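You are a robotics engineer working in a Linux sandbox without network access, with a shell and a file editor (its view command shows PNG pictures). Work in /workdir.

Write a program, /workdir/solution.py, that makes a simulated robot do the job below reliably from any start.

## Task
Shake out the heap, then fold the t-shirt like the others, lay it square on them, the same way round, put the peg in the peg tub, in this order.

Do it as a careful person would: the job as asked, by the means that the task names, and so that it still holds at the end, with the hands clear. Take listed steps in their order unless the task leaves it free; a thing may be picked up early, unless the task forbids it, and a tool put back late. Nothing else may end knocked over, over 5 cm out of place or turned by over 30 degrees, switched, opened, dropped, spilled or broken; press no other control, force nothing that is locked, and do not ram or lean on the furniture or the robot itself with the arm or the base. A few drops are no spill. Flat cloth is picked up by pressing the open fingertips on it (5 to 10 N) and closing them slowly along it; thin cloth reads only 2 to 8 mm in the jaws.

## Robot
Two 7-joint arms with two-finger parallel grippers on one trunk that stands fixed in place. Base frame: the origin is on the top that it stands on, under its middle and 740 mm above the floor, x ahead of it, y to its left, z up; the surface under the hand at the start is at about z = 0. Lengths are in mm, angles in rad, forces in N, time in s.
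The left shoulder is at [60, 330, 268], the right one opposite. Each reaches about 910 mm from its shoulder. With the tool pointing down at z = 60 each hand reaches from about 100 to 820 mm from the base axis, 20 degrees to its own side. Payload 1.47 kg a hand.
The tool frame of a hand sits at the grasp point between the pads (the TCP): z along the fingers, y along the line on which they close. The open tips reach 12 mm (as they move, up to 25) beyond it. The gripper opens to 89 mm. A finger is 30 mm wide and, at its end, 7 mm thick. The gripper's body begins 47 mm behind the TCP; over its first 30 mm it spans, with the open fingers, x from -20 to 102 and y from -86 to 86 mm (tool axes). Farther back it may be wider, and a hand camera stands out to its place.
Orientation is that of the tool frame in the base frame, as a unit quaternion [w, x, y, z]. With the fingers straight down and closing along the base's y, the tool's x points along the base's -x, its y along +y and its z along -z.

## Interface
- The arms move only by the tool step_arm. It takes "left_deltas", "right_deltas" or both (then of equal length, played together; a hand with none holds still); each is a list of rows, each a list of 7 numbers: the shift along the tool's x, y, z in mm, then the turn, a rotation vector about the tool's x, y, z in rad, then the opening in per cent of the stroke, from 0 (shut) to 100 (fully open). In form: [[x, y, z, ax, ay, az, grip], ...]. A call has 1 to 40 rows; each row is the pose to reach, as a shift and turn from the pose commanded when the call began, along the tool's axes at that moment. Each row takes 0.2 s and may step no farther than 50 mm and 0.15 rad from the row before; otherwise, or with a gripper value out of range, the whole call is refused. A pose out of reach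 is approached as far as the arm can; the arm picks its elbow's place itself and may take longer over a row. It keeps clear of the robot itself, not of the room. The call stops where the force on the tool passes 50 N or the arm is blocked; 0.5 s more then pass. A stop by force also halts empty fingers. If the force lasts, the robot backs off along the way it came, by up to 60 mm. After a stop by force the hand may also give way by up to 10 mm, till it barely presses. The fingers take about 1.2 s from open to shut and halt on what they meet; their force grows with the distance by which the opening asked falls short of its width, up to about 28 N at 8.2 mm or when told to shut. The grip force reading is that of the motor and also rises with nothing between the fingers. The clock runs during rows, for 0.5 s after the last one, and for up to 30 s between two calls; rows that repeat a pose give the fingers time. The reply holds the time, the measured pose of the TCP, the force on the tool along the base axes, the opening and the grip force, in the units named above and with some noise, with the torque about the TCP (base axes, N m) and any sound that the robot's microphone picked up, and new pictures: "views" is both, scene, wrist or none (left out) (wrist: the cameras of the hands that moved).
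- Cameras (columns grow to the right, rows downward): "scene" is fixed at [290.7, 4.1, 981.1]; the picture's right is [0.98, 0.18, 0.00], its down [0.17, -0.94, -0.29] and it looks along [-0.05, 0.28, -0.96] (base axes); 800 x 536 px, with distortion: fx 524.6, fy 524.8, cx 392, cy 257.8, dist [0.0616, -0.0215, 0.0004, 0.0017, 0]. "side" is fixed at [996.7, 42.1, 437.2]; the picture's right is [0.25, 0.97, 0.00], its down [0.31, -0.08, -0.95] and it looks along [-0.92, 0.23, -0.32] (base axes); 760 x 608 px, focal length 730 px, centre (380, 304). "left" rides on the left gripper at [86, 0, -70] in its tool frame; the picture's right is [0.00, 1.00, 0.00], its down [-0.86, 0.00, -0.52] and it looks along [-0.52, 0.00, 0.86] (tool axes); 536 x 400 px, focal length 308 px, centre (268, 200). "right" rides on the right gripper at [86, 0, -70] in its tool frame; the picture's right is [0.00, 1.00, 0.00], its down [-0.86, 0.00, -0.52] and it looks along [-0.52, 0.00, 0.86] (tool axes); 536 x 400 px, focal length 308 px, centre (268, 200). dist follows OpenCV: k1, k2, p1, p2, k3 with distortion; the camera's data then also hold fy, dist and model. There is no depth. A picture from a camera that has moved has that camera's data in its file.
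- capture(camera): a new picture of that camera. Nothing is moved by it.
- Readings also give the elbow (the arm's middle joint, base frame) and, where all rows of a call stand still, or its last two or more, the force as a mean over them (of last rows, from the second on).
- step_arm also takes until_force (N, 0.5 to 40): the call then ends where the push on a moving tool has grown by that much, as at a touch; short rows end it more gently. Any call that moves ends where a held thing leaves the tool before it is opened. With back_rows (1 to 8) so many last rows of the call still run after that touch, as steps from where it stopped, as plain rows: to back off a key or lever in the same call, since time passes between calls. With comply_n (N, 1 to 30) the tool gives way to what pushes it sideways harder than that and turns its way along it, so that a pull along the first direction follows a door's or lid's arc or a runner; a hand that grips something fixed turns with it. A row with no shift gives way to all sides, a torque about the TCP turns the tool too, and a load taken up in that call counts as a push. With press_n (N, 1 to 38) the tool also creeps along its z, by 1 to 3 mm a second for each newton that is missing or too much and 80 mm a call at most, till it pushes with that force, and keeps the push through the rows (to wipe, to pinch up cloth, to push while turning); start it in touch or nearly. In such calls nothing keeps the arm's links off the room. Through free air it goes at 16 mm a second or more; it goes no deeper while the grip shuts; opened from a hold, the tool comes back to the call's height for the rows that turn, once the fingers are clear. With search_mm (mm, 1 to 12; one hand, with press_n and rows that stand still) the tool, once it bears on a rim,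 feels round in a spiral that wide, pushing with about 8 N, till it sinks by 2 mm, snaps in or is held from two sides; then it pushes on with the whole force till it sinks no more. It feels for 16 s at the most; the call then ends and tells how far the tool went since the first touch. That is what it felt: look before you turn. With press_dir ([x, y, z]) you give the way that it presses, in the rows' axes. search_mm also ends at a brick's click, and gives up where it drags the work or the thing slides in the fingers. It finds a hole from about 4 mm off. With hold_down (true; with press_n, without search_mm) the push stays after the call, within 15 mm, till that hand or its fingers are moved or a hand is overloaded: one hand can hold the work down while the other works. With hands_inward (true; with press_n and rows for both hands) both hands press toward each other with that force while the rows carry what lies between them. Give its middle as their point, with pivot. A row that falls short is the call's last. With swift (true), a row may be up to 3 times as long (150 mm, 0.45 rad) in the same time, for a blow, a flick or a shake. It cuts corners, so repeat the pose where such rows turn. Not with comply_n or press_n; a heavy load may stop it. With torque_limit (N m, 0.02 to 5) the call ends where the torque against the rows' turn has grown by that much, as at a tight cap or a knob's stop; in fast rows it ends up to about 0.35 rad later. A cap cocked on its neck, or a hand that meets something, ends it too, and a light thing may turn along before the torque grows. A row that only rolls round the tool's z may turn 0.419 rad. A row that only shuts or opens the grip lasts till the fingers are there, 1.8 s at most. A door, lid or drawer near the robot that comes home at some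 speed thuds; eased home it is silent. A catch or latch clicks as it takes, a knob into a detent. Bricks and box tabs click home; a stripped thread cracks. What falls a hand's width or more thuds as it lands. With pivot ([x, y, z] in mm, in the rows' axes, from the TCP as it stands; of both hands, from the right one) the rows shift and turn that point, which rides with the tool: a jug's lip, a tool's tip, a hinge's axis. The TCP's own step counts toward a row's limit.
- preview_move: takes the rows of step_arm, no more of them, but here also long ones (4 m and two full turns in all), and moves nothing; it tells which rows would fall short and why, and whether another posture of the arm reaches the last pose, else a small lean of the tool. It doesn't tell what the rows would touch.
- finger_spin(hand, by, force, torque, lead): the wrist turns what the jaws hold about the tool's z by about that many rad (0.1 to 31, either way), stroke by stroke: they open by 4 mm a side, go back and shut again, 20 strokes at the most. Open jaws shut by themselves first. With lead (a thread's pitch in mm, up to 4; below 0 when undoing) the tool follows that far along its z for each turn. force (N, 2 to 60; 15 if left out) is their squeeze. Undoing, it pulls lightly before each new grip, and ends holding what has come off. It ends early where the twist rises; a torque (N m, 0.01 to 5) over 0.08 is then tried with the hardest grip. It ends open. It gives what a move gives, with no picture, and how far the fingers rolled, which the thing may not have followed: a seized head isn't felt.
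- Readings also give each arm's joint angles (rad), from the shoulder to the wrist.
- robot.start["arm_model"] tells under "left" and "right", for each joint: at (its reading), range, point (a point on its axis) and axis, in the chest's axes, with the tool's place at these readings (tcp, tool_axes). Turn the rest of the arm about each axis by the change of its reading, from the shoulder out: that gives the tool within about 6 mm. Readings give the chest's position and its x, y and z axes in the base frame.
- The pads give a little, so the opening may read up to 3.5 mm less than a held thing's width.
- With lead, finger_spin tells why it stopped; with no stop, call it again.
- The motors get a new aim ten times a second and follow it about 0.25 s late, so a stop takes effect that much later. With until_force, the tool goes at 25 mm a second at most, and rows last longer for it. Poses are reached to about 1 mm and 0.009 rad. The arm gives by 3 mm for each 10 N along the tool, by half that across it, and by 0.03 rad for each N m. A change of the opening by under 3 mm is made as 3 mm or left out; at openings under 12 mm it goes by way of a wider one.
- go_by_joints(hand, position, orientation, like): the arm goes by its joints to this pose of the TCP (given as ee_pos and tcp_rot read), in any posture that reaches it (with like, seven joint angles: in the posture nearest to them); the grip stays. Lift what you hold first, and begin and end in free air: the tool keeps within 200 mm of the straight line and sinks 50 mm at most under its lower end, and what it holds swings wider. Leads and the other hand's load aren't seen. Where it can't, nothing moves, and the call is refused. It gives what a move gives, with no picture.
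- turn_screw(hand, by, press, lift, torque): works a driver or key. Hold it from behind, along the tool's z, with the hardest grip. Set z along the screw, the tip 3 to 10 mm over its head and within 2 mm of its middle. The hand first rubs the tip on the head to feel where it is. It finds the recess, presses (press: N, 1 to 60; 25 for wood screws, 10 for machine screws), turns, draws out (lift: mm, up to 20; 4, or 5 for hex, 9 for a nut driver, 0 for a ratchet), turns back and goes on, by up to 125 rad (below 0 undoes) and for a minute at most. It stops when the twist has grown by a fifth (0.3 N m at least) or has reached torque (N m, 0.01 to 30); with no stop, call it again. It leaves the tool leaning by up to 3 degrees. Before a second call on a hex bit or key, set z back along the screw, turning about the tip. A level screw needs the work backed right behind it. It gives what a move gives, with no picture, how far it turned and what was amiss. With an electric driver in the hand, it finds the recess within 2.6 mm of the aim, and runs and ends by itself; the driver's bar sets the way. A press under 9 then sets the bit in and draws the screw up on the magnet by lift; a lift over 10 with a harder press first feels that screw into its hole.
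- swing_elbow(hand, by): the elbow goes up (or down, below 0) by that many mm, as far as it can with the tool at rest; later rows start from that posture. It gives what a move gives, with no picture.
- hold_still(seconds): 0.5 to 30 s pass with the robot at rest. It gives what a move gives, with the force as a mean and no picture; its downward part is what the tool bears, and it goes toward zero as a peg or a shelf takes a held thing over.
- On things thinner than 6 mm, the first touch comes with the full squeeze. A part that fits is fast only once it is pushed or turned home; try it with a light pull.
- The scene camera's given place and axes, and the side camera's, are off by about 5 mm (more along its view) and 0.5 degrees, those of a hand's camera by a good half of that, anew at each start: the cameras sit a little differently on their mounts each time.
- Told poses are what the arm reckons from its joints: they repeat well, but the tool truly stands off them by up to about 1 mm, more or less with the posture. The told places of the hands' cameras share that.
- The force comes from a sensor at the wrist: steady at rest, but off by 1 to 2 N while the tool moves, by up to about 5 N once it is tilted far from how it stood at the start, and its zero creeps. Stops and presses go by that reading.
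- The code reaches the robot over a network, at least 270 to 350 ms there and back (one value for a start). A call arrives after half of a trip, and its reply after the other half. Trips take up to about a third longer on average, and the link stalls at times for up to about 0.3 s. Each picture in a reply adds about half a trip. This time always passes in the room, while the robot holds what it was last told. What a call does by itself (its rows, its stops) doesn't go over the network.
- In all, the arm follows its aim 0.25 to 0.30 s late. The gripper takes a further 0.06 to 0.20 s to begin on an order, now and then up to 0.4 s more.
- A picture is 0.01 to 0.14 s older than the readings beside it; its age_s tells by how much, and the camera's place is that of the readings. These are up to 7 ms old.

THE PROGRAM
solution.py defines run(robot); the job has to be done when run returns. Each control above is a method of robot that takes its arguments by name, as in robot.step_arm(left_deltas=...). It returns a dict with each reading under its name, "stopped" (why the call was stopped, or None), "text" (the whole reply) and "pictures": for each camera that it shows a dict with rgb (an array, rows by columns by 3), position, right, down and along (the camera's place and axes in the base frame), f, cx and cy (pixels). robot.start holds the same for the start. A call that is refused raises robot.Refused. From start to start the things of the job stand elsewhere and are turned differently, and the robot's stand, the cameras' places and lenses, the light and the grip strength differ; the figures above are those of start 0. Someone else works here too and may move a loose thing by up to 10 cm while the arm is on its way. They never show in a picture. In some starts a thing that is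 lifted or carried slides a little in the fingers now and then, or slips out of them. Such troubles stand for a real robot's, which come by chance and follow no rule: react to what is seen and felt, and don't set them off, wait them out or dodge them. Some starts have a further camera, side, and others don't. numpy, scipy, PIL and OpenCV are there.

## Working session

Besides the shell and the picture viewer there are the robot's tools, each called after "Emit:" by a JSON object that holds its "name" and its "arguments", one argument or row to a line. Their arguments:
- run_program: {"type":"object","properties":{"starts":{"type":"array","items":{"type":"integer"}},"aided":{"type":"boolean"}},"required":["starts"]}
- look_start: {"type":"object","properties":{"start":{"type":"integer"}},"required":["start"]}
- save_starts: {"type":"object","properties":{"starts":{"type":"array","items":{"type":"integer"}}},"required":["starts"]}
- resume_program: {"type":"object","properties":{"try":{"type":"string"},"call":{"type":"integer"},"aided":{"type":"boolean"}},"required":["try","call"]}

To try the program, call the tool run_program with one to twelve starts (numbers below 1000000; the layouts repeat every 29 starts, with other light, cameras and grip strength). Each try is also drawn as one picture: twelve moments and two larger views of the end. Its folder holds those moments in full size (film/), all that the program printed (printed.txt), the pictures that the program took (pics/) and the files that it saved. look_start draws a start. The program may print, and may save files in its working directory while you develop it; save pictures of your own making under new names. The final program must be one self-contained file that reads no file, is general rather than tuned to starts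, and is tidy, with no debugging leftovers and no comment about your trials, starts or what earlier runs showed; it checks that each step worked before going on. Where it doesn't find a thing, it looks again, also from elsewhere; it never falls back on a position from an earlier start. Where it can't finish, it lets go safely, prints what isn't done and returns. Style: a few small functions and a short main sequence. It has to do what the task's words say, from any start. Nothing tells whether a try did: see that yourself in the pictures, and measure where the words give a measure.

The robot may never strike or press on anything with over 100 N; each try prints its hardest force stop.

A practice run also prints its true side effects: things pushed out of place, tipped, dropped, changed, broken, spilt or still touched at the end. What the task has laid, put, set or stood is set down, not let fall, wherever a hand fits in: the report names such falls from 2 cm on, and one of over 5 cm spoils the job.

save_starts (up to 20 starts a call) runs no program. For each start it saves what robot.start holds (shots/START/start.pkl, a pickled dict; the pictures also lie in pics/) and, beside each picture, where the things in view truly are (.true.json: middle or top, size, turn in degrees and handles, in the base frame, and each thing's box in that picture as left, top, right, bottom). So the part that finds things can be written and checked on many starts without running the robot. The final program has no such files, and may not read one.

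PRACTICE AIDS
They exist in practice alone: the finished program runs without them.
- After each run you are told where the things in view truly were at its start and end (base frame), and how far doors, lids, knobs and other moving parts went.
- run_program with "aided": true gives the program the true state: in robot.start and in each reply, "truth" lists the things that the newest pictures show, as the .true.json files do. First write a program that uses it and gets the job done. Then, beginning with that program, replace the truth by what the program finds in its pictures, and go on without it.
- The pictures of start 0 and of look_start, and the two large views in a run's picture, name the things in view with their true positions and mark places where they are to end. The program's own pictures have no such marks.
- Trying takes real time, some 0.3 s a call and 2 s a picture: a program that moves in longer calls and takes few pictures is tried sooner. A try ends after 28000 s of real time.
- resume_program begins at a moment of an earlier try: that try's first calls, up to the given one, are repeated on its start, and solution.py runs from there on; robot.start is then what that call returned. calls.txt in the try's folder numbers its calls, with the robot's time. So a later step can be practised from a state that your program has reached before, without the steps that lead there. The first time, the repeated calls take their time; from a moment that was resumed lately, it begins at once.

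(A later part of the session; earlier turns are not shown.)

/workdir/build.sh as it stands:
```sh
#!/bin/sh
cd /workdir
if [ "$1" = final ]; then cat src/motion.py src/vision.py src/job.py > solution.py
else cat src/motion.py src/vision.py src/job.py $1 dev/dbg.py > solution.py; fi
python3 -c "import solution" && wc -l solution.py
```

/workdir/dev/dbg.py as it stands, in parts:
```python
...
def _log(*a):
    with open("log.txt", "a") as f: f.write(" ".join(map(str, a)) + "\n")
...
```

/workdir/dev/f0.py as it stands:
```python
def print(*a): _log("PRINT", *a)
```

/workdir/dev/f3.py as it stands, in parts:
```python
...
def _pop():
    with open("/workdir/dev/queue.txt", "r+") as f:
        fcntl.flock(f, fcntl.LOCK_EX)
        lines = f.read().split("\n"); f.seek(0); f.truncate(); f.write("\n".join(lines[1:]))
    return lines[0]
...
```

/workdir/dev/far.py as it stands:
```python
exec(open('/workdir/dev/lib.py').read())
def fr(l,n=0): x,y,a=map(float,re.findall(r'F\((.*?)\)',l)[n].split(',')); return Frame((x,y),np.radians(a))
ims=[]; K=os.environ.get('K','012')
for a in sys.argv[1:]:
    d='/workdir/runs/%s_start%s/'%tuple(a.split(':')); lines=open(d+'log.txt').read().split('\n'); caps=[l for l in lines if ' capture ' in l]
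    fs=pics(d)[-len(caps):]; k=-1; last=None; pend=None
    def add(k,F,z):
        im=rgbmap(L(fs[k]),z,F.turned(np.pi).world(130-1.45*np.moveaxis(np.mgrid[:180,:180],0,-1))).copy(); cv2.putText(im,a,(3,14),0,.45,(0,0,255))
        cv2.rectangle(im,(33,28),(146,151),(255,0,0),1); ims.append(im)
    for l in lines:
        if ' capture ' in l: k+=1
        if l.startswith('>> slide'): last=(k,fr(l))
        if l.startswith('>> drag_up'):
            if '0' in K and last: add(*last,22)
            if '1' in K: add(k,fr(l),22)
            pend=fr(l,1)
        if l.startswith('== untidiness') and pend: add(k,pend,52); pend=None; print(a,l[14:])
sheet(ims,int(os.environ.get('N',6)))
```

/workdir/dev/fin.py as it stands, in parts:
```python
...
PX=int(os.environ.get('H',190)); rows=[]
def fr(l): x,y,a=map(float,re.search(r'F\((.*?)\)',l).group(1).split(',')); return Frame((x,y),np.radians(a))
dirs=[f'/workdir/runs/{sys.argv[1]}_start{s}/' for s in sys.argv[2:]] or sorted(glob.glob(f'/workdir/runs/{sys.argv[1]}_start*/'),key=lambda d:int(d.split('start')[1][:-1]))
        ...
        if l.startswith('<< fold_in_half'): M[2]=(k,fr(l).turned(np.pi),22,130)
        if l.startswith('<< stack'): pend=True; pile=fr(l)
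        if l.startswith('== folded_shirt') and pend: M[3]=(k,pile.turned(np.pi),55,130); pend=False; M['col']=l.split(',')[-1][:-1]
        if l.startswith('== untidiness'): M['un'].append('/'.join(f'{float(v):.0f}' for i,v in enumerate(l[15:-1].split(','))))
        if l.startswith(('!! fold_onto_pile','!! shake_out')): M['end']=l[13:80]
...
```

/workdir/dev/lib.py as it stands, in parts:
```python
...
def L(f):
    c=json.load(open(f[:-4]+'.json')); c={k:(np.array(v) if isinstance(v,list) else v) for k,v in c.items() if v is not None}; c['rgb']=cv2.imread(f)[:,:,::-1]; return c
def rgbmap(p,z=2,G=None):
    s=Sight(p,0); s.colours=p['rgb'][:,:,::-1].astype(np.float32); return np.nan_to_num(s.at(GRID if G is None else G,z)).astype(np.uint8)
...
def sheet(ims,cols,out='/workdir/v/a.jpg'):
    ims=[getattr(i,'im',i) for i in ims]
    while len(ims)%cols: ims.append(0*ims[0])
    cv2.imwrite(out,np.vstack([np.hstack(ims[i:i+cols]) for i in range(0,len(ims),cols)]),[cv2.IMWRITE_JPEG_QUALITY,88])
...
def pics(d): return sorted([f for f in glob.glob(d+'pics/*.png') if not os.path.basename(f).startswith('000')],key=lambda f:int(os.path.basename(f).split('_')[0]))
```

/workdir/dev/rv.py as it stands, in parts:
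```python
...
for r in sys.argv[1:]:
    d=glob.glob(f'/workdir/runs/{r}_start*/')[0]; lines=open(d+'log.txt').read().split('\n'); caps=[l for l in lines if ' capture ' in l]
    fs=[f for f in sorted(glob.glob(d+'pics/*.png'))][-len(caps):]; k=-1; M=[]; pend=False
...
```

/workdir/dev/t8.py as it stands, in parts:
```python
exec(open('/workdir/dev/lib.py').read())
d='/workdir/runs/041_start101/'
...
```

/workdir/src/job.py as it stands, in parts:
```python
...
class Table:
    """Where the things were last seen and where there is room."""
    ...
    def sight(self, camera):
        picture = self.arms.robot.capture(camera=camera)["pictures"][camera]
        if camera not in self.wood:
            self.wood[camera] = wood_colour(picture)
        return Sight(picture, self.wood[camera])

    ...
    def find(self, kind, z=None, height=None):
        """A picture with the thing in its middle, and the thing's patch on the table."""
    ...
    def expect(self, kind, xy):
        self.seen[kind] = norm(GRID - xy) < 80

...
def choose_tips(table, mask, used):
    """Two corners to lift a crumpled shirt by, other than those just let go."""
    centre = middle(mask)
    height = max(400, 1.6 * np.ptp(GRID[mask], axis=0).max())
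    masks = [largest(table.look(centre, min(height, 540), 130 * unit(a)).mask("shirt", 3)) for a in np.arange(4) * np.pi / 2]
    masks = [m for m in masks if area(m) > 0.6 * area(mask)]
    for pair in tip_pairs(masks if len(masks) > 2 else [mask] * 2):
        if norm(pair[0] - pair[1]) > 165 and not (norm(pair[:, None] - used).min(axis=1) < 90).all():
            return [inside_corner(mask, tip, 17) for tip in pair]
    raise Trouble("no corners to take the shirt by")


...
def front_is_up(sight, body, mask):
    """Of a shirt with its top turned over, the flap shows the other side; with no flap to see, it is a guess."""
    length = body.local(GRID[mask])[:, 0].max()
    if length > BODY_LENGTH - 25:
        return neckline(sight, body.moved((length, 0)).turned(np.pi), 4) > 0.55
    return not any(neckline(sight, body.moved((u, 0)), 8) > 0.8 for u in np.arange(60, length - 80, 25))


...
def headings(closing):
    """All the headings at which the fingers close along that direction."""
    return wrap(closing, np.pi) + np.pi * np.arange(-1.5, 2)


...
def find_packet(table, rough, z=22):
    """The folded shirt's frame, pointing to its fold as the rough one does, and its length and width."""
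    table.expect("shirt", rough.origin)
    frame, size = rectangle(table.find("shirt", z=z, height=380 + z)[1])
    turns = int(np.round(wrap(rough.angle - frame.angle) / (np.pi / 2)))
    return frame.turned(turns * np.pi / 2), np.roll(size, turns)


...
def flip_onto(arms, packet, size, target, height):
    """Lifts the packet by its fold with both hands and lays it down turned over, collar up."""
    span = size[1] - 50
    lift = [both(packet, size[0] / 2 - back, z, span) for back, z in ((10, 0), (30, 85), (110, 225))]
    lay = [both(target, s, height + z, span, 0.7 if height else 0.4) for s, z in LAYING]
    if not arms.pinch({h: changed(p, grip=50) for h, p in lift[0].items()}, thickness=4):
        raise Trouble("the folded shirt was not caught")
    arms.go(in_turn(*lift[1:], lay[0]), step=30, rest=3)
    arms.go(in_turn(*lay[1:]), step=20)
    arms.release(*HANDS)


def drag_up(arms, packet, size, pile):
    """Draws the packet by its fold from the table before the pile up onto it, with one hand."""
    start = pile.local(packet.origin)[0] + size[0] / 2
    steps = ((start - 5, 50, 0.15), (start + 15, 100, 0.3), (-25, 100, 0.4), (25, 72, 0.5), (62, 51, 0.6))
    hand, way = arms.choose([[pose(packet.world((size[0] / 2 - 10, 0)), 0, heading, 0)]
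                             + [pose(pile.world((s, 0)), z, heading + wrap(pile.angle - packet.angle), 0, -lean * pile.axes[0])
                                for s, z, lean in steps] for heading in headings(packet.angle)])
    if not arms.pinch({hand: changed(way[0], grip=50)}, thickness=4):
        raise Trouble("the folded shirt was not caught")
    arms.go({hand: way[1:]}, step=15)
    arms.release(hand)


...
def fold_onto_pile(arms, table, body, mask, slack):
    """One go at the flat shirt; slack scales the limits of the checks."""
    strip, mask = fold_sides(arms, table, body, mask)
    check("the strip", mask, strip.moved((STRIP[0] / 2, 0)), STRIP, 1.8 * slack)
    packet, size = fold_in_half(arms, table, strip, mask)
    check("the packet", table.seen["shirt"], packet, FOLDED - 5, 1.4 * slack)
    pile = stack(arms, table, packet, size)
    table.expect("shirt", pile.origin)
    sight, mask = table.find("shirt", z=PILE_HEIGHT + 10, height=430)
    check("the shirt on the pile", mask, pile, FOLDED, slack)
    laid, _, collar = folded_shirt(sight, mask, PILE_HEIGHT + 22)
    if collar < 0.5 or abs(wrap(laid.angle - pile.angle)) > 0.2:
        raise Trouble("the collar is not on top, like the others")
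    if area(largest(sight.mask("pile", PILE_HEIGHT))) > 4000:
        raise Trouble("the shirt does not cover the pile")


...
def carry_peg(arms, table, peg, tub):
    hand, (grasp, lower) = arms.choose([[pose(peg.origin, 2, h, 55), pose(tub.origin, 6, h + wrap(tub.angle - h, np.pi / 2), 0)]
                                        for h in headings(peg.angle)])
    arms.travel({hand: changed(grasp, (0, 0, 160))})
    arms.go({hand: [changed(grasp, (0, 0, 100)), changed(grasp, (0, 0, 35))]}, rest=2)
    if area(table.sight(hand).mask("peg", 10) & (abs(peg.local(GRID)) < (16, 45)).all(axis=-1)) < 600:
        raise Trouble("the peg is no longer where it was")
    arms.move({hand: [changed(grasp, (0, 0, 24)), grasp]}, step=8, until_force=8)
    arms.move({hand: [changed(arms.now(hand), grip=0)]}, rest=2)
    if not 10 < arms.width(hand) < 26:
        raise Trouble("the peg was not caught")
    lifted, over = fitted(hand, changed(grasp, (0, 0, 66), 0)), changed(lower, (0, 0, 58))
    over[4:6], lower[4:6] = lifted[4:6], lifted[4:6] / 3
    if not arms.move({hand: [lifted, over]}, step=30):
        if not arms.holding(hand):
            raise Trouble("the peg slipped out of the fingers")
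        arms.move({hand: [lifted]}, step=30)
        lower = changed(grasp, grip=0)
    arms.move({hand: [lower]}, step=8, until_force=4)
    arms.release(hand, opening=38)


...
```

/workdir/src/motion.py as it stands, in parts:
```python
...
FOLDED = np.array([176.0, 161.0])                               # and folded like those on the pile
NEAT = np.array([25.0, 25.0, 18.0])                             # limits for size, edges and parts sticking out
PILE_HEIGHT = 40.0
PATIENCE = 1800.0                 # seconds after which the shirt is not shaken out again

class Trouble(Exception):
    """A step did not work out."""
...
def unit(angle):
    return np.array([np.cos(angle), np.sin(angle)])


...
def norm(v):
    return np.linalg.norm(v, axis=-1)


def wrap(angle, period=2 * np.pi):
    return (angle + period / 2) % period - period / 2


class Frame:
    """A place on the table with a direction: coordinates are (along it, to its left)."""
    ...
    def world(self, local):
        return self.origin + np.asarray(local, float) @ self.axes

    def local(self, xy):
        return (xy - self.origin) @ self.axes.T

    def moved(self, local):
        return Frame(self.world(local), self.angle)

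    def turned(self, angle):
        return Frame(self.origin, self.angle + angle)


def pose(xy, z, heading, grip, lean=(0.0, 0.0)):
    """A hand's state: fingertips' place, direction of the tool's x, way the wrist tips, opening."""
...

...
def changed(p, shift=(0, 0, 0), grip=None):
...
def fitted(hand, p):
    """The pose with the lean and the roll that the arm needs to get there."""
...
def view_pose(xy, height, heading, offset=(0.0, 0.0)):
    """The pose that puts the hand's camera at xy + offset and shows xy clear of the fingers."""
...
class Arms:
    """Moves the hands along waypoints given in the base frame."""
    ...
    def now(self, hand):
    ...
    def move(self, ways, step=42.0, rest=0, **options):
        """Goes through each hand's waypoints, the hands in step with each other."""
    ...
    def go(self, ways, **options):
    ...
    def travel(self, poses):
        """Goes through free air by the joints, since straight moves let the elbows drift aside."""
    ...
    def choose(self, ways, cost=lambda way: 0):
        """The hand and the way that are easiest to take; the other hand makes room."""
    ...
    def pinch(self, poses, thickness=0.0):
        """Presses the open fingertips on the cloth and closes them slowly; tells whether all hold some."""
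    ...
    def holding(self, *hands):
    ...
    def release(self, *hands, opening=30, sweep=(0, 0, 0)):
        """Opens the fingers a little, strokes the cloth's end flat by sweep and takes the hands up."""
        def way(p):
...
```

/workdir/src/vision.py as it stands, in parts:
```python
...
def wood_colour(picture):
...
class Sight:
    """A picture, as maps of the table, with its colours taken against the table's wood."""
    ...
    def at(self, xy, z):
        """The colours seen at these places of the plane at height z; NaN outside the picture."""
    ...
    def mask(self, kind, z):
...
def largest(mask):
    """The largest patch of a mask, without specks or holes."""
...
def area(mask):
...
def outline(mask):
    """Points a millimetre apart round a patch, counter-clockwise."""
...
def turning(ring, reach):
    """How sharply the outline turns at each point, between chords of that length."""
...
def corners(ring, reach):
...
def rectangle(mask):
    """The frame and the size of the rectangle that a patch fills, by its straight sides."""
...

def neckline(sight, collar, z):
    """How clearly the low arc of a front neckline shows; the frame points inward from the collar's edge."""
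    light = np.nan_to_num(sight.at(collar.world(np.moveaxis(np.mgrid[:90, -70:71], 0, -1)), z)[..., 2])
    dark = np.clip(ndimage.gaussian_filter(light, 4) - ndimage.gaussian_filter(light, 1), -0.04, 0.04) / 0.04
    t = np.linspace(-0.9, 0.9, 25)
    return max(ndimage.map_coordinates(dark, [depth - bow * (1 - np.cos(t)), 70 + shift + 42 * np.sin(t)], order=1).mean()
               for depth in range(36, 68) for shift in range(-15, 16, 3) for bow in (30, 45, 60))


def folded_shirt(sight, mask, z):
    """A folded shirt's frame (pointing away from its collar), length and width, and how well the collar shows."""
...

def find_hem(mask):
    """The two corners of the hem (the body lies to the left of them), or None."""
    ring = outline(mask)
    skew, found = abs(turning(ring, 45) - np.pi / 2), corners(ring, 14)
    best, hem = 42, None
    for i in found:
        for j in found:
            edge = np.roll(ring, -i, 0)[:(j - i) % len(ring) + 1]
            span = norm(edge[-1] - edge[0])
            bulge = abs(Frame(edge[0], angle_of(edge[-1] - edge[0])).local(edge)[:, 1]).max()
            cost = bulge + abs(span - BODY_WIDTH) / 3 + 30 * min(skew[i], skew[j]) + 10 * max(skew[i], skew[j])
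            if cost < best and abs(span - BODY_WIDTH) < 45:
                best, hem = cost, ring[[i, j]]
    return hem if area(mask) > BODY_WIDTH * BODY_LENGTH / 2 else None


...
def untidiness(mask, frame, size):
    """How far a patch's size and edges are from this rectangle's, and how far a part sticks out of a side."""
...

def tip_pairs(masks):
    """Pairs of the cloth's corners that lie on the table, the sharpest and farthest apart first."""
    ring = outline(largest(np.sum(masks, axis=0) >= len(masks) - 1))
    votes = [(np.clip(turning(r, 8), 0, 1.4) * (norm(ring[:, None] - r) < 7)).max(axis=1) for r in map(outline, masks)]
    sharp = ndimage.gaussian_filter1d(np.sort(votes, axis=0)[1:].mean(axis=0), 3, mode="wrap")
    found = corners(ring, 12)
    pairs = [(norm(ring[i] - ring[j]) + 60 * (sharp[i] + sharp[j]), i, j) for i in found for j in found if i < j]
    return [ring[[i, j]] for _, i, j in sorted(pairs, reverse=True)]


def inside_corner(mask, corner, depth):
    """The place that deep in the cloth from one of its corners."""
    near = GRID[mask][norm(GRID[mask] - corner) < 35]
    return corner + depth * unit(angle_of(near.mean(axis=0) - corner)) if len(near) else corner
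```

```bash
cd /workdir && cat > dev/t9.py <<'EOF'
# collar offset on the pile, from the last on-pile picture
exec(open('/workdir/dev/lib.py').read())
def fr(l): x,y,a=map(float,re.search(r'F\((.*?)\)',l).group(1).split(',')); return Frame((x,y),np.radians(a))
def prof(sight, collar, z):
    light = np.nan_to_num(sight.at(collar.world(np.moveaxis(np.mgrid[:100, -90:91], 0, -1)), z)[..., 2])
    dark = np.clip(ndimage.gaussian_filter(light, 4) - ndimage.gaussian_filter(light, 1), -0.04, 0.04) / 0.04
    t = np.linspace(-0.9, 0.9, 25)
    return np.array([max(ndimage.map_coordinates(dark, [depth - bow * (1 - np.cos(t)), 90 + shift + 42 * np.sin(t)], order=1).mean()
               for depth in range(36, 68) for bow in (30, 45, 60)) for shift in range(-42, 43, 3)])
ims=[]
for d in sorted(sum([glob.glob(f'/workdir/runs/{r}_start*/') for r in sys.argv[1:]],[])):
    lines=open(d+'log.txt').read().split('\n'); caps=[l for l in lines if ' capture ' in l]; fs=pics(d)[-len(caps):]
    k=-1; pend=False
    for l in lines:
        if ' capture ' in l: k+=1
        if l.startswith('<< stack'): pend=True; pile=fr(l)
        if l.startswith('>> drag_up') and 'SET' in lines[0]: pend=True; pile=fr(l[l.index(']'):])
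        if l.startswith('== untidiness') and pend:
            pend=False; p=L(fs[k]); cam='left' if 'left' in fs[k] else 'right'
            s=Sight(p,wood_colour(L([f for f in fs if cam in f][0]))); m=largest(s.mask('shirt',50))
            laid,size,sc=folded_shirt(s,m,62)
            pr=prof(s,pile.moved((pile.local(laid.origin)[0]-size[0]/2,0)),62); sh=np.arange(-42,43,3); c=sh[pr>pr.max()-.05].mean()
            light=np.nan_to_num(s.at(pile.world(np.moveaxis(np.mgrid[-20:60,-55:56],0,-1)),62)[...,2])
            rough=np.percentile(abs(ndimage.gaussian_filter(light,2.5)-ndimage.gaussian_filter(light,12)),98)
            name=d.split('/')[-2].replace('_start',':')
            print(name,l[14:],f'collar {sc:.2f} max {pr.max():.2f} shift {c:.0f} rough {rough:.3f}')
            im=rgbmap(p,55,pile.turned(np.pi).world(125-2*np.moveaxis(np.mgrid[:125,:125],0,-1))).copy(); cv2.putText(im,f'{name}',(1,10),0,.38,(0,0,255)); cv2.putText(im,f'{c:.0f} {rough:.2f}',(1,121),0,.4,(255,0,0)); ims.append(im)
sheet(ims,10)
EOF
python3 dev/t9.py 033 034 035 036 037 038 039 040 041
```

```text
033:29 (5.00,2.85,3.18) collar 0.99 max 0.99 shift 0 rough 0.030
033:30 (3.90,3.11,4.73) collar 0.99 max 0.99 shift 6 rough 0.042
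033:31 (9.09,6.65,1.78) collar 1.00 max 1.00 shift 0 rough 0.042
033:32 (4.50,9.53,5.42) collar 1.00 max 0.99 shift 14 rough 0.044
033:33 (7.63,8.59,0.98) collar 1.00 max 0.99 shift -8 rough 0.034
033:35 (17.09,9.41,3.11) collar 1.00 max 0.98 shift -6 rough 0.046
033:36 (10.33,5.17,3.13) collar 1.00 max 1.00 shift 0 rough 0.063
033:40 (9.03,5.63,1.85) collar 0.99 max 0.98 shift -8 rough 0.088
033:44 (11.02,5.54,11.62) collar 0.98 max 0.99 shift 18 rough 0.056
033:45 (1.28,8.05,5.18) collar 1.00 max 1.00 shift 15 rough 0.059
034:37 (11.81,9.16,11.87) collar 1.00 max 1.00 shift -9 rough 0.048
034:38 (14.73,13.80,7.14) collar 1.00 max 1.00 shift -10 rough 0.102
034:39 (5.02,8.95,5.62) collar 0.98 max 0.98 shift 10 rough 0.066
034:46 (11.17,7.82,3.20) collar 1.00 max 1.00 shift 12 rough 0.034
034:47 (8.06,9.73,4.53) collar 0.99 max 0.99 shift 16 rough 0.032
034:48 (6.25,6.10,6.58) collar 0.98 max 0.99 shift -9 rough 0.040
034:49 (15.09,9.44,8.95) collar 0.99 max 0.99 shift 6 rough 0.065
034:51 (11.45,8.49,3.41) collar 0.99 max 0.99 shift -2 rough 0.076
034:52 (2.50,5.86,5.37) collar 0.99 max 0.99 shift -6 rough 0.039
034:55 (11.25,8.94,3.79) collar 1.00 max 1.00 shift -4 rough 0.038
034:69 (32.62,25.62,7.26) collar 1.00 max 0.99 shift 36 rough 0.059
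034:69 (64.37,53.32,20.58) collar 0.42 max 0.37 shift -36 rough 0.089
034:74 (15.65,18.24,3.16) collar 0.40 max 1.00 shift 39 rough 0.081
034:74 (8.09,8.18,5.80) collar 0.74 max 0.33 shift 9 rough 0.083
035:45 (0.18,3.67,3.82) collar 1.00 max 0.99 shift 14 rough 0.059
036:45 (4.04,5.19,3.98) collar 0.99 max 1.00 shift 9 rough 0.103
037:45 (3.09,5.42,3.24) collar 1.00 max 1.00 shift 9 rough 0.054
038:45 (3.18,4.68,4.67) collar 1.00 max 1.00 shift 9 rough 0.063
039:40 (9.85,5.57,4.78) collar 1.00 max 1.00 shift -3 rough 0.124
040:74 (12.53,10.45,3.79) collar 0.61 max 0.99 shift 28 rough 0.066
041:100 (13.49,11.82,7.88) collar 0.99 max 0.99 shift 9 rough 0.043
041:101 (6.22,8.30,4.08) collar 0.99 max 1.00 shift 0 rough 0.053
041:102 (2.73,3.73,8.49) collar 0.99 max 1.00 shift 14 rough 0.054
041:103 (16.71,15.86,3.34) collar 0.51 max 1.00 shift 33 rough 0.080
041:104 (9.00,13.40,2.73) collar 0.99 max 0.99 shift -14 rough 0.084
041:105 (23.66,17.10,2.54) collar 1.00 max 1.00 shift -16 rough 0.053
041:105 (11.77,7.17,10.84) collar 1.00 max 1.00 shift 10 rough 0.080
041:106 (6.77,12.26,7.45) collar 1.00 max 1.00 shift -6 rough 0.038
041:107 (5.00,4.59,5.35) collar 0.96 max 0.99 shift -12 rough 0.064
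041:108 (4.77,3.35,6.03) collar 0.99 max 0.99 shift -3 rough 0.091
041:127 (8.00,11.73,4.38) collar 1.00 max 1.00 shift 3 rough 0.090
041:132 (19.26,16.31,7.44) collar 0.98 max 1.00 shift 27 rough 0.088
041:98 (12.25,11.92,3.98) collar 0.92 max 1.00 shift 10 rough 0.143
```

View /workdir/v/a.jpg

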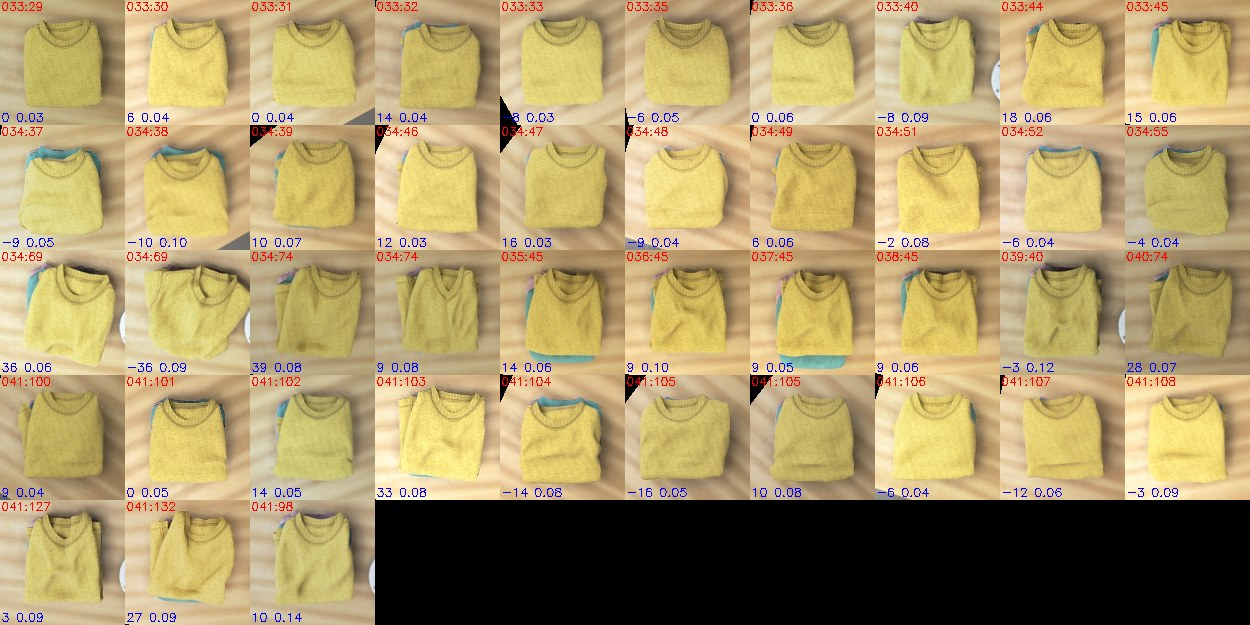

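```bash
cd /workdir && python3 - <<'EOF'
p='src/job.py'; s=open(p).read()
old=s[s.index("    lifted, over = fitted(hand"):s.index("    arms.release(hand, opening=38)")]
new='''    held = arms.now(hand)
    lifted, over = fitted(hand, changed(held, (0, 0, 88))), changed(lower, (0, 0, 90))
    over[4:6], lower[4:6] = lifted[4:6], held[4:6] / 2
    lower[2] = held[2] + 4 + PEG_LENGTH / 2 * norm(lower[4:6])
    if not arms.move({hand: [lifted, over]}, step=30):
        if not arms.holding(hand):
            raise Trouble("the peg slipped out of the fingers")
        arms.move({hand: [lifted]}, step=30)
        lower = held
    arms.move({hand: [lower]}, step=8, until_force=4)
'''
s=s.replace(old,new).replace("pose(tub.origin, 6, h + wrap","pose(tub.origin, 0, h + wrap")
s=s.replace("inside_corner(mask, tip, 17)","inside_corner(mask, tip, 14)")
old=s[s.index("    laid, _, collar = folded_shirt"):s.index("    if area(largest(sight.mask(\"pile\"")]
new='''    laid, _, (shows, aside) = folded_shirt(sight, mask, PILE_HEIGHT + 22)
    if shows < 0.8 or abs(aside) > 22 * slack or abs(wrap(laid.angle - pile.angle)) > 0.2:
        raise Trouble("the collar is not in the middle on top, like the others")
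'''
s=s.replace(old,new)
s=s.replace("(62, 51, 0.6))","(68, 51, 0.6))")
s=s.replace(".turned(np.pi), 4) > 0.55",".turned(np.pi), 4)[0] > 0.55").replace("body.moved((u, 0)), 8) > 0.8","body.moved((u, 0)), 8)[0] > 0.8")
open(p,'w').write(s)
p='src/motion.py'; s=open(p).read()
s=s.replace("PILE_HEIGHT = 40.0\n","PILE_HEIGHT, PEG_LENGTH = 40.0, 72.0\n")
open(p,'w').write(s)
p='src/vision.py'; s=open(p).read()
old=s[s.index("def neckline("):s.index("def find_hem(")]
new='''def neckline(sight, collar, z, aside=15):
    """How clearly the low arc of a front neckline shows, and how far aside; the frame points in from the collar."""
    light = np.nan_to_num(sight.at(collar.world(np.moveaxis(np.mgrid[:90, -90:91], 0, -1)), z)[..., 2])
    dark = np.clip(ndimage.gaussian_filter(light, 4) - ndimage.gaussian_filter(light, 1), -0.04, 0.04) / 0.04
    t, shifts = np.linspace(-0.9, 0.9, 25), np.arange(-aside, aside + 1, 3)
    fits = np.array([max(ndimage.map_coordinates(dark, [depth - bow * (1 - np.cos(t)), 90 + shift + 42 * np.sin(t)], order=1).mean()
                         for depth in range(36, 68) for bow in (30, 45, 60)) for shift in shifts])
    return fits.max(), shifts[fits > fits.max() - 0.05].mean()


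def folded_shirt(sight, mask, z):
    """A folded shirt's frame (pointing away from its collar), its length and width, and its neckline."""
    frame, size = rectangle(mask)
    ways = [(frame.turned(k * np.pi / 2), np.roll(size, k)) for k in range(4)]
    necks = [neckline(sight, way.moved((-size[0] / 2, 0)), z, 42) for way, size in ways]
    return (*ways[necks.index(max(necks))], max(necks))


'''
s=s.replace(old,new)
old=s[s.index("def tip_pairs("):s.index("def inside_corner(")]
new='''def tip_pairs(masks):
    """Pairs of the cloth's corners that lie on the table, the sharpest and farthest apart first; then blunt places."""
    ring = outline(largest(np.sum(masks, axis=0) >= len(masks) - 1))
    votes = [(np.clip(turning(r, 8), 0, 1.4) * (norm(ring[:, None] - r) < 7)).max(axis=1) for r in map(outline, masks)]
    sharp = ndimage.gaussian_filter1d(np.sort(votes, axis=0)[1:].mean(axis=0), 3, mode="wrap")
    found = corners(ring, 12)
    pairs = [(norm(ring[i] - ring[j]) + 60 * (sharp[i] + sharp[j]), i, j) for i in found for j in found if i < j]
    pairs += [(60 * sharp[i] - abs(norm(ring[i] - ring[j]) - 200), i, j) for i in found for j in range(0, len(ring), 20)]
    return [ring[[i, j]] for _, i, j in sorted(pairs, reverse=True)]


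'''
s=s.replace(old,new)
open(p,'w').write(s)
EOF
cat > dev/t10.py <<'EOF'
# folded_shirt on all pile pictures + on-pile pictures with the wider search
exec(open('/workdir/dev/lib.py').read())
def fr(l): x,y,a=map(float,re.search(r'F\((.*?)\)',l).group(1).split(',')); return Frame((x,y),np.radians(a))
for d in sorted(sum([glob.glob(f'/workdir/runs/{r}_start*/') for r in sys.argv[1:]],[])):
    lines=open(d+'log.txt').read().split('\n'); caps=[l for l in lines if ' capture ' in l]; fs=pics(d)[-len(caps):]
    k=-1; out=[]; pend=False
    for l in lines:
        if ' capture ' in l: k+=1
        if l.startswith('<< stack'): pend=True
        if l.startswith('>> stack'): pend=False
        if l.startswith('== folded_shirt'):
            cam='left' if 'left' in fs[k] else 'right'
            s=Sight(L(fs[k]),wood_colour(L([f for f in fs if cam in f][0]))); kind,z,zz=('shirt',50,62) if pend else ('pile',38,40)
            m=largest(s.mask(kind,z)); F,size,n=folded_shirt(s,m,zz)
            others=sorted(neckline(s,F.turned(q*np.pi/2).moved((-np.roll(size,q)[0]/2,0)),zz,42)[0] for q in (1,2,3))[-1]
            out.append(f"{kind} d{np.degrees(wrap(F.angle-fr(l).angle)):.0f} {n[0]:.2f}/{others:.2f} {n[1]:.0f}")
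    print(d.split('/')[-2],*out,sep=' | ')
EOF
python3 dev/t10.py 033 034 041
```

```text
033_start29 | pile d-0 0.97/0.38 -4 | shirt d-0 0.99/0.33 4
033_start30 | pile d-0 0.98/0.36 -4 | shirt d0 0.99/0.41 6
033_start31 | pile d-0 0.98/0.36 -4 | shirt d-0 1.00/0.42 3
033_start32 | pile d-0 0.98/0.37 -4 | shirt d0 1.00/0.36 9
033_start33 | pile d-0 0.98/0.38 -4 | shirt d0 1.00/0.38 -2
033_start35 | pile d-0 0.97/0.37 -4 | shirt d-0 1.00/0.38 -6
033_start36 | pile d-0 0.97/0.36 -4 | shirt d0 1.00/0.48 8
033_start40 | pile d0 0.99/0.35 -4 | shirt d0 0.99/0.43 -3
033_start44 | pile d0 0.99/0.36 -4 | shirt d-0 0.98/0.43 16
033_start45 | pile d0 0.99/0.36 -4 | shirt d-0 1.00/0.35 3
034_start37 | pile d-0 0.98/0.38 -6 | shirt d-0 1.00/0.39 0
034_start38 | pile d-0 0.98/0.35 -4 | shirt d0 1.00/0.55 2
034_start39 | pile d0 0.97/0.38 -4 | shirt d-0 0.98/0.36 6
034_start46 | pile d-0 0.99/0.37 -6 | shirt d0 1.00/0.31 12
034_start47 | pile d-0 0.98/0.38 -4 | shirt d-0 0.99/0.34 8
034_start48 | pile d0 0.97/0.36 -6 | shirt d0 0.98/0.40 -4
034_start49 | pile d0 0.98/0.35 -4 | shirt d0 0.99/0.45 0
034_start51 | pile d0 0.96/0.36 -4 | shirt d0 0.99/0.42 -2
034_start52 | pile d0 0.98/0.34 -4 | shirt d0 0.99/0.37 -6
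034_start55 | pile d-0 0.99/0.38 -4 | shirt d0 1.00/0.38 0
034_start69 | pile d-0 0.98/0.37 -6 | pile d-0 0.98/0.36 -4
034_start74 | pile d0 0.99/0.36 -4 | shirt d0 1.00/0.38 27 | pile d-0 0.99/0.35 -4 | shirt d0 0.76/0.43 16
041_start100 | pile d-0 0.99/0.39 -6 | shirt d0 0.99/0.35 15
041_start101 | pile d0 0.96/0.37 -4 | shirt d-0 0.99/0.35 2
041_start102 | pile d-0 0.97/0.36 -4 | shirt d-0 0.99/0.35 8
041_start103 | pile d0 0.96/0.36 -4 | shirt d0 1.00/0.43 22
041_start104 | pile d0 0.99/0.40 -6 | shirt d-0 0.99/0.60 -10
041_start105 | pile d-0 0.98/0.43 -4 | pile d-0 0.97/0.40 -4 | shirt d-0 1.00/0.60 10
041_start106 | pile d0 0.98/0.41 -6 | shirt d-0 1.00/0.34 0
041_start107 | pile d-0 0.99/0.36 -4 | shirt d0 0.96/0.35 -8
041_start108 | pile d0 0.97/0.36 -4 | shirt d-0 0.99/0.66 3
041_start127 | pile d0 0.99/0.36 -6 | shirt d0 1.00/0.73 3
041_start132 | pile d-0 0.98/0.35 -4 | shirt d-0 0.98/0.37 15
041_start98 | pile d0 0.98/0.35 -6 | shirt d0 1.00/0.42 18
```

```bash
cd /workdir && python3 - <<'EOF'
p='src/job.py'; s=open(p).read()
s=s.replace('''    laid, _, (shows, aside) = folded_shirt(sight, mask, PILE_HEIGHT + 22)
    if shows < 0.8 or abs(aside) > 22 * slack or abs(wrap(laid.angle - pile.angle)) > 0.2:
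''','''    laid, size, (shows, aside) = folded_shirt(sight, mask, PILE_HEIGHT + 22)
    aside = pile.local(laid.world((-size[0] / 2, aside)))[1]
    if shows < 0.8 or abs(aside) > 28 * slack or abs(wrap(laid.angle - pile.angle)) > 0.2:
''')
open(p,'w').write(s)
EOF
cat > dev/f4.py <<'EOF'

import fcntl
def _pop():
    with open("/workdir/dev/queue.txt", "r+") as f:
        fcntl.flock(f, fcntl.LOCK_EX)
        lines = f.read().split("\n"); f.seek(0); f.truncate(); f.write("\n".join(lines[1:]))
    return lines[0]
SIDEWAYS, INSET, OPEN, TURN, WATCH = 0, 10, 50, 0, False
def drag_up(arms, packet, size, pile):
    start = pile.local(packet.origin)[0] + size[0] / 2
    hand, way = arms.choose([[pose(packet.world((size[0] / 2 - INSET, SIDEWAYS)), 0, heading, 0)]
                             + [pose(pile.world((s, SIDEWAYS)), z, heading + wrap(pile.angle - packet.angle), 0, -lean * pile.axes[0])
                                for s, z, lean in DRAG(start)] for heading in headings(packet.angle + TURN)])
    if WATCH: arms.travel({"right": view_pose(np.array([240., 510]), 210, -0.75, 330 * unit(-0.75))})
    if not arms.pinch({hand: changed(way[0], grip=OPEN)}, thickness=4):
        raise Trouble("the folded shirt was not caught")
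    if WATCH:
        for p in way[1:]:
            arms.go({hand: [p]}, step=15); arms.robot.capture(camera="right")
    else: arms.go({hand: way[1:]}, step=15)
    arms.release(hand)
def run(robot):
    arms = Arms(robot); table = Table(arms)
    P = _pop(); _log("SET", P); exec(P, globals())
    table.sight("left")
    pile = Frame(PILE[:2], np.radians(PILE[2])); before = pile.moved((-212, 0))
    packet, size = find_packet(table, before)
    drag_up(arms, packet, size, pile)
    table.expect("shirt", pile.origin)
    sight, mask = table.find("shirt", z=PILE_HEIGHT + 10, height=430)
    untidiness(mask, pile, FOLDED); folded_shirt(sight, mask, PILE_HEIGHT + 22)
def print(*a): _log("PRINT", *a)
EOF
cat > dev/queue.txt <<'EOF'
PILE=(142,527,173); WATCH=True; DRAG = lambda start: ((start-5,50,.15),(start+15,100,.3),(-70,100,.35),(-25,100,.4),(25,72,.5),(68,51,.6))
EOF
./build.sh dev/f4.py; grep -n "^16[5-8] " runs/041_start132/log.txt | cut -c1-60; sed -n 165,169p runs/041_start132/calls.txt | cut -c1-100
```

```text
978 solution.py
215:165 go_b 401.3 l[406, 477, 308] F[-0.1, -0.5, -0.2] w88.
216:166 step 402.7 l[406, 477, 308] F[-0.2, -0.2, -0.2] w88.
217:167 capture {'camera': 'left'}
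220:168 go_b 406.6 l[296, 510, 185] F[0.0, -0.1, 0.3] w88.9 
165 401.3 s go_by_joints
166 402.7 s step_arm
167 403.0 s capture
168 406.6 s go_by_joints
169 408.5 s step_arm
```

Emit:
{"name": "resume_program", "arguments": {
  "try": "041_start132",
  "call": 167
}}

```text
start 132: the program ran to its end; ended at 453 s after 30 calls; force stops 0; side effects: none; picture: runs/042_start132/film.png
truly, at the start (base frame, mm): yellow t-shirt middle [158.0, 152.0, 32.0], its own corners (two of the hem, then the upper outer ends) [[213.0, 188.0, 2.0], [174.0, 173.0, 2.0], [79.0, 201.0, 4.0], [194.0, 60.0, 1.0]], the middle of its top edge [78.0, 107.0, 9.0], 25% lying open; peg middle [53.0, -221.0, 8.0], turned -154.0 degrees; peg tub top [222.0, -171.0, 4.0], turned -50.0 degrees; washing basket middle [491.0, -327.0, 38.0], turned -177.0 degrees; peg tub middle [222.0, -171.0, 25.0], turned -50.0 degrees
truly, at the end (base frame, mm): yellow t-shirt middle [131.0, 520.0, 52.0], its own corners (two of the hem, then the upper outer ends) [[222.0, 573.0, 53.0], [195.0, 473.0, 48.0], [103.0, 535.0, 50.0], [138.0, 552.0, 45.0]], the middle of its top edge [221.0, 491.0, 43.0], 30% lying open; peg middle [53.0, -221.0, 8.0], turned -154.0 degrees; peg tub top [222.0, -171.0, 4.0], turned -50.0 degrees; washing basket middle [491.0, -327.0, 38.0], turned -177.0 degrees; folded teal t-shirt middle [136.0, 531.0, 30.0], turned -99.0 degrees; folded pink t-shirt middle [146.0, 526.0, 10.0], turned -101.0 degrees; peg tub middle [222.0, -171.0, 25.0], turned -50.0 degrees
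```

```bash
cd /workdir; cat > dev/watch.py <<'EOF'
exec(open('/workdir/dev/lib.py').read())
ims=[]
for a in sys.argv[1:]:
    d='/workdir/runs/%s_start%s/'%tuple(a.split(':')); lines=open(d+'log.txt').read().split('\n'); caps=[l for l in lines if ' capture ' in l]
    fs=pics(d)[-len(caps):]
    for f in fs:
        if 'right' in f: ims.append(cv2.resize(cv2.imread(f)[60:240,130:400],(405,270),interpolation=cv2.INTER_CUBIC))
sheet(ims,3)
EOF
python3 dev/watch.py 042:132
```

```text
(no output)
```

View /workdir/v/a.jpg

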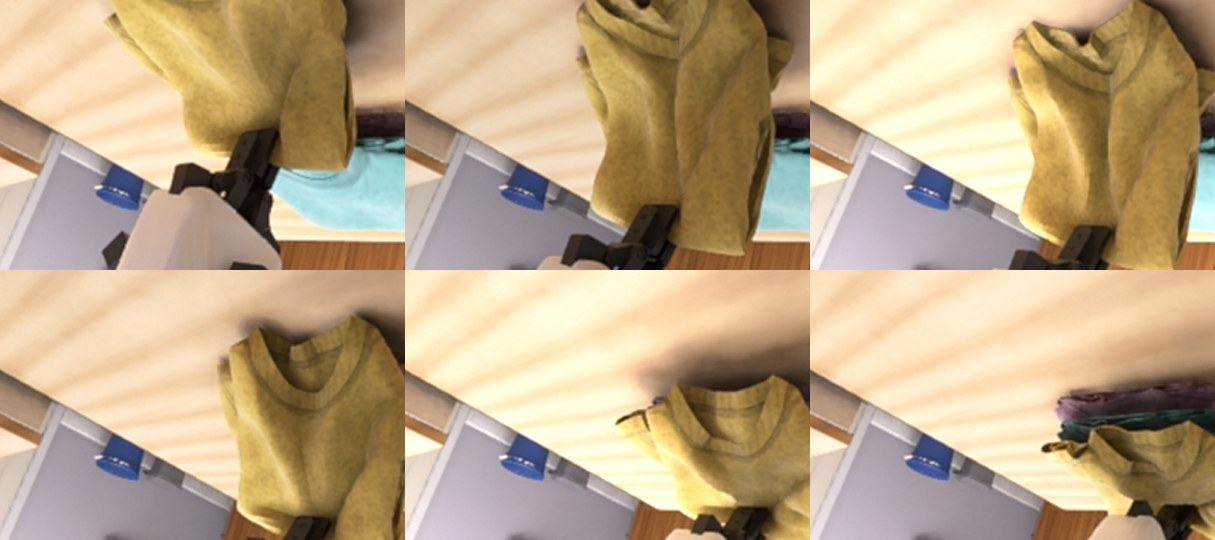

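```bash
cd /workdir && cat > dev/queue.txt <<'EOF'
PILE=(142,527,173); DRAG = lambda start: ((start,30,.1),(start+22,62,.25),(-50,82,.4),(15,72,.5),(68,51,.6))
PILE=(142,527,173); DRAG = lambda start: ((start,30,.1),(start+22,62,.25),(-50,70,.4),(15,80,.5),(68,51,.6))
PILE=(142,527,173); SIDEWAYS=10; DRAG = lambda start: ((start,30,.1),(start+22,62,.25),(-50,82,.4),(15,72,.5),(68,51,.6))
PILE=(142,527,173); INSET=18; OPEN=65; DRAG = lambda start: ((start-8,30,.1),(start+14,62,.25),(-58,82,.4),(7,72,.5),(60,51,.6))
EOF
```

```text
(no output)
```

Emit:
{"name": "resume_program", "arguments": {
  "try": "041_start132",
  "call": 167
}}

```text
start 132: the program ran to its end; ended at 437 s after 15 calls; force stops 0; side effects: none; picture: runs/043_start132/film.png
truly, at the start (base frame, mm): yellow t-shirt middle [158.0, 152.0, 32.0], its own corners (two of the hem, then the upper outer ends) [[213.0, 188.0, 2.0], [174.0, 173.0, 2.0], [79.0, 201.0, 4.0], [194.0, 60.0, 1.0]], the middle of its top edge [78.0, 107.0, 9.0], 25% lying open; peg middle [53.0, -221.0, 8.0], turned -154.0 degrees; peg tub top [222.0, -171.0, 4.0], turned -50.0 degrees; washing basket middle [491.0, -327.0, 38.0], turned -177.0 degrees; peg tub middle [222.0, -171.0, 25.0], turned -50.0 degrees
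truly, at the end (base frame, mm): yellow t-shirt middle [131.0, 520.0, 52.0], its own corners (two of the hem, then the upper outer ends) [[224.0, 571.0, 54.0], [195.0, 471.0, 48.0], [103.0, 537.0, 51.0], [138.0, 551.0, 46.0]], the middle of its top edge [216.0, 490.0, 37.0], 29% lying open; peg middle [53.0, -221.0, 8.0], turned -154.0 degrees; peg tub top [222.0, -171.0, 4.0], turned -50.0 degrees; washing basket middle [491.0, -327.0, 38.0], turned -177.0 degrees; folded teal t-shirt middle [118.0, 537.0, 30.0], turned -102.0 degrees; folded pink t-shirt middle [141.0, 526.0, 10.0], turned -102.0 degrees; peg tub middle [222.0, -171.0, 25.0], turned -50.0 degrees
```

Emit:
{"name": "resume_program", "arguments": {
  "try": "041_start132",
  "call": 167
}}

```text
start 132: the program ran to its end; ended at 437 s after 15 calls; force stops 0; side effects: none; picture: runs/044_start132/film.png
truly, at the start (base frame, mm): yellow t-shirt middle [158.0, 152.0, 32.0], its own corners (two of the hem, then the upper outer ends) [[213.0, 188.0, 2.0], [174.0, 173.0, 2.0], [79.0, 201.0, 4.0], [194.0, 60.0, 1.0]], the middle of its top edge [78.0, 107.0, 9.0], 25% lying open; peg middle [53.0, -221.0, 8.0], turned -154.0 degrees; peg tub top [222.0, -171.0, 4.0], turned -50.0 degrees; washing basket middle [491.0, -327.0, 38.0], turned -177.0 degrees; peg tub middle [222.0, -171.0, 25.0], turned -50.0 degrees
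truly, at the end (base frame, mm): yellow t-shirt middle [130.0, 518.0, 52.0], its own corners (two of the hem, then the upper outer ends) [[223.0, 570.0, 50.0], [193.0, 470.0, 45.0], [102.0, 535.0, 51.0], [136.0, 548.0, 46.0]], the middle of its top edge [214.0, 490.0, 36.0], 28% lying open; peg middle [53.0, -221.0, 8.0], turned -154.0 degrees; peg tub top [222.0, -171.0, 4.0], turned -50.0 degrees; washing basket middle [491.0, -327.0, 38.0], turned -177.0 degrees; folded teal t-shirt middle [111.0, 537.0, 30.0], turned -103.0 degrees; folded pink t-shirt middle [137.0, 527.0, 10.0], turned -102.0 degrees; peg tub middle [222.0, -171.0, 25.0], turned -50.0 degrees
```

Emit:
{"name": "resume_program", "arguments": {
  "try": "041_start132",
  "call": 167
}}

```text
start 132: the program ran to its end; ended at 437 s after 15 calls; force stops 0; side effects: none; picture: runs/045_start132/film.png
truly, at the start (base frame, mm): yellow t-shirt middle [158.0, 152.0, 32.0], its own corners (two of the hem, then the upper outer ends) [[213.0, 188.0, 2.0], [174.0, 173.0, 2.0], [79.0, 201.0, 4.0], [194.0, 60.0, 1.0]], the middle of its top edge [78.0, 107.0, 9.0], 25% lying open; peg middle [53.0, -221.0, 8.0], turned -154.0 degrees; peg tub top [222.0, -171.0, 4.0], turned -50.0 degrees; washing basket middle [491.0, -327.0, 38.0], turned -177.0 degrees; peg tub middle [222.0, -171.0, 25.0], turned -50.0 degrees
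truly, at the end (base frame, mm): yellow t-shirt middle [132.0, 512.0, 52.0], its own corners (two of the hem, then the upper outer ends) [[230.0, 552.0, 51.0], [190.0, 458.0, 49.0], [105.0, 534.0, 51.0], [141.0, 542.0, 46.0]], the middle of its top edge [212.0, 469.0, 36.0], 29% lying open; peg middle [53.0, -221.0, 8.0], turned -154.0 degrees; peg tub top [222.0, -171.0, 4.0], turned -50.0 degrees; washing basket middle [491.0, -327.0, 38.0], turned -177.0 degrees; folded teal t-shirt middle [122.0, 536.0, 30.0], turned -103.0 degrees; folded pink t-shirt middle [143.0, 526.0, 10.0], turned -102.0 degrees; peg tub middle [222.0, -171.0, 25.0], turned -50.0 degrees
```

Emit:
{"name": "resume_program", "arguments": {
  "try": "041_start132",
  "call": 167
}}

```text
start 132: the program ran to its end; ended at 436 s after 15 calls; force stops 0; side effects: none; picture: runs/046_start132/film.png
truly, at the start (base frame, mm): yellow t-shirt middle [158.0, 152.0, 32.0], its own corners (two of the hem, then the upper outer ends) [[213.0, 188.0, 2.0], [174.0, 173.0, 2.0], [79.0, 201.0, 4.0], [194.0, 60.0, 1.0]], the middle of its top edge [78.0, 107.0, 9.0], 25% lying open; peg middle [53.0, -221.0, 8.0], turned -154.0 degrees; peg tub top [222.0, -171.0, 4.0], turned -50.0 degrees; washing basket middle [491.0, -327.0, 38.0], turned -177.0 degrees; peg tub middle [222.0, -171.0, 25.0], turned -50.0 degrees
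truly, at the end (base frame, mm): yellow t-shirt middle [122.0, 525.0, 53.0], its own corners (two of the hem, then the upper outer ends) [[206.0, 580.0, 59.0], [189.0, 498.0, 51.0], [86.0, 541.0, 54.0], [115.0, 556.0, 45.0]], the middle of its top edge [209.0, 498.0, 39.0], 28% lying open; peg middle [53.0, -221.0, 8.0], turned -154.0 degrees; peg tub top [222.0, -171.0, 4.0], turned -50.0 degrees; washing basket middle [491.0, -327.0, 38.0], turned -177.0 degrees; folded teal t-shirt middle [123.0, 534.0, 30.0], turned -100.0 degrees; folded pink t-shirt middle [142.0, 526.0, 10.0], turned -101.0 degrees; peg tub middle [222.0, -171.0, 25.0], turned -50.0 degrees
```

```bash
cd /workdir; K=2 N=6 python3 dev/far.py 042:132 043:132 044:132 045:132 046:132; grep -h "step" runs/046_start132/log.txt | cut -c1-90 | tail -7
```

```text
042:132 (18.34,14.67,6.40)
043:132 (15.70,14.64,4.81)
044:132 (15.91,16.53,5.52)
045:132 (23.88,24.52,12.22)
046:132 (8.93,6.63,6.02)
6 step 411.5 l[299, 509, 185] F[0.0, -0.1, 0.1] w58.1 e[35, 198, 533]  
7 step 413.2 l[284, 509, 89] F[0.1, -0.1, 0.4] w58.1 e[54, 241, 552]  
8 step 416.1 l[284, 510, 36] F[0.2, -0.3, 0.8] w58.1 e[84, 305, 564]  
9 step 421.4 l[285, 512, 33] F[1.0, 0.0, 7.2] w7.7 e[86, 310, 564]  
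10 step 425.8 l[98, 532, 73] F[3.7, -1.4, 9.3] w6.8 e[88, 232, 548]  
11 step 430.3 l[125, 530, 190] F[-0.4, 0.2, -0.3] w27.3 e[70, 194, 533]  
13 step 434.8 l[257, 479, 326] F[-0.3, -0.1, -0.1] w88.9 e[-24, 287, 550]  
```

View /workdir/v/a.jpg

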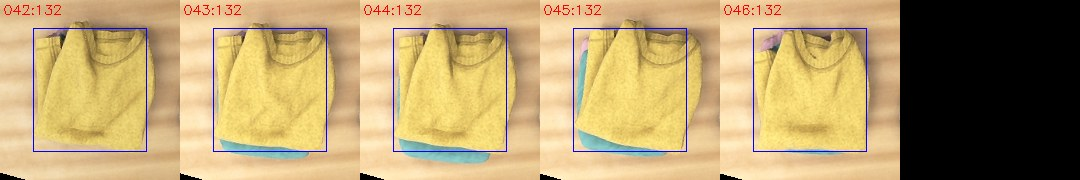

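```bash
cd /workdir && cat > dev/queue.txt <<'EOF'
PILE=(142,527,173); INSET=18; OPEN=65; DRAG = lambda start: ((start-13,45,.15),(start+10,90,.3),(-35,95,.4),(15,72,.5),(59,53,.6))
PILE=(142,527,173); INSET=26; OPEN=80; DRAG = lambda start: ((start-20,45,.15),(start+4,85,.3),(-45,90,.4),(5,72,.5),(50,54,.6))
PILE=(141,525,172); INSET=18; OPEN=65; DRAG = lambda start: ((start-13,45,.15),(start+10,90,.3),(-35,95,.4),(15,72,.5),(59,53,.6))
PILE=(141,525,172); INSET=26; OPEN=80; DRAG = lambda start: ((start-20,45,.15),(start+4,85,.3),(-45,90,.4),(5,72,.5),(50,54,.6))
EOF
```

```text
(no output)
```

Emit:
{"name": "resume_program", "arguments": {
  "try": "041_start132",
  "call": 167
}}

```text
start 132: the program ran to its end; ended at 437 s after 15 calls; force stops 0; side effects: none; picture: runs/047_start132/film.png
truly, at the start (base frame, mm): yellow t-shirt middle [158.0, 152.0, 32.0], its own corners (two of the hem, then the upper outer ends) [[213.0, 188.0, 2.0], [174.0, 173.0, 2.0], [79.0, 201.0, 4.0], [194.0, 60.0, 1.0]], the middle of its top edge [78.0, 107.0, 9.0], 25% lying open; peg middle [53.0, -221.0, 8.0], turned -154.0 degrees; peg tub top [222.0, -171.0, 4.0], turned -50.0 degrees; washing basket middle [491.0, -327.0, 38.0], turned -177.0 degrees; peg tub middle [222.0, -171.0, 25.0], turned -50.0 degrees
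truly, at the end (base frame, mm): yellow t-shirt middle [121.0, 526.0, 53.0], its own corners (two of the hem, then the upper outer ends) [[205.0, 581.0, 60.0], [189.0, 504.0, 49.0], [85.0, 542.0, 53.0], [114.0, 557.0, 45.0]], the middle of its top edge [212.0, 498.0, 50.0], 28% lying open; peg middle [53.0, -221.0, 8.0], turned -154.0 degrees; peg tub top [222.0, -171.0, 4.0], turned -50.0 degrees; washing basket middle [491.0, -327.0, 38.0], turned -177.0 degrees; folded teal t-shirt middle [135.0, 531.0, 30.0], turned -98.0 degrees; folded pink t-shirt middle [146.0, 526.0, 10.0], turned -101.0 degrees; peg tub middle [222.0, -171.0, 25.0], turned -50.0 degrees
```

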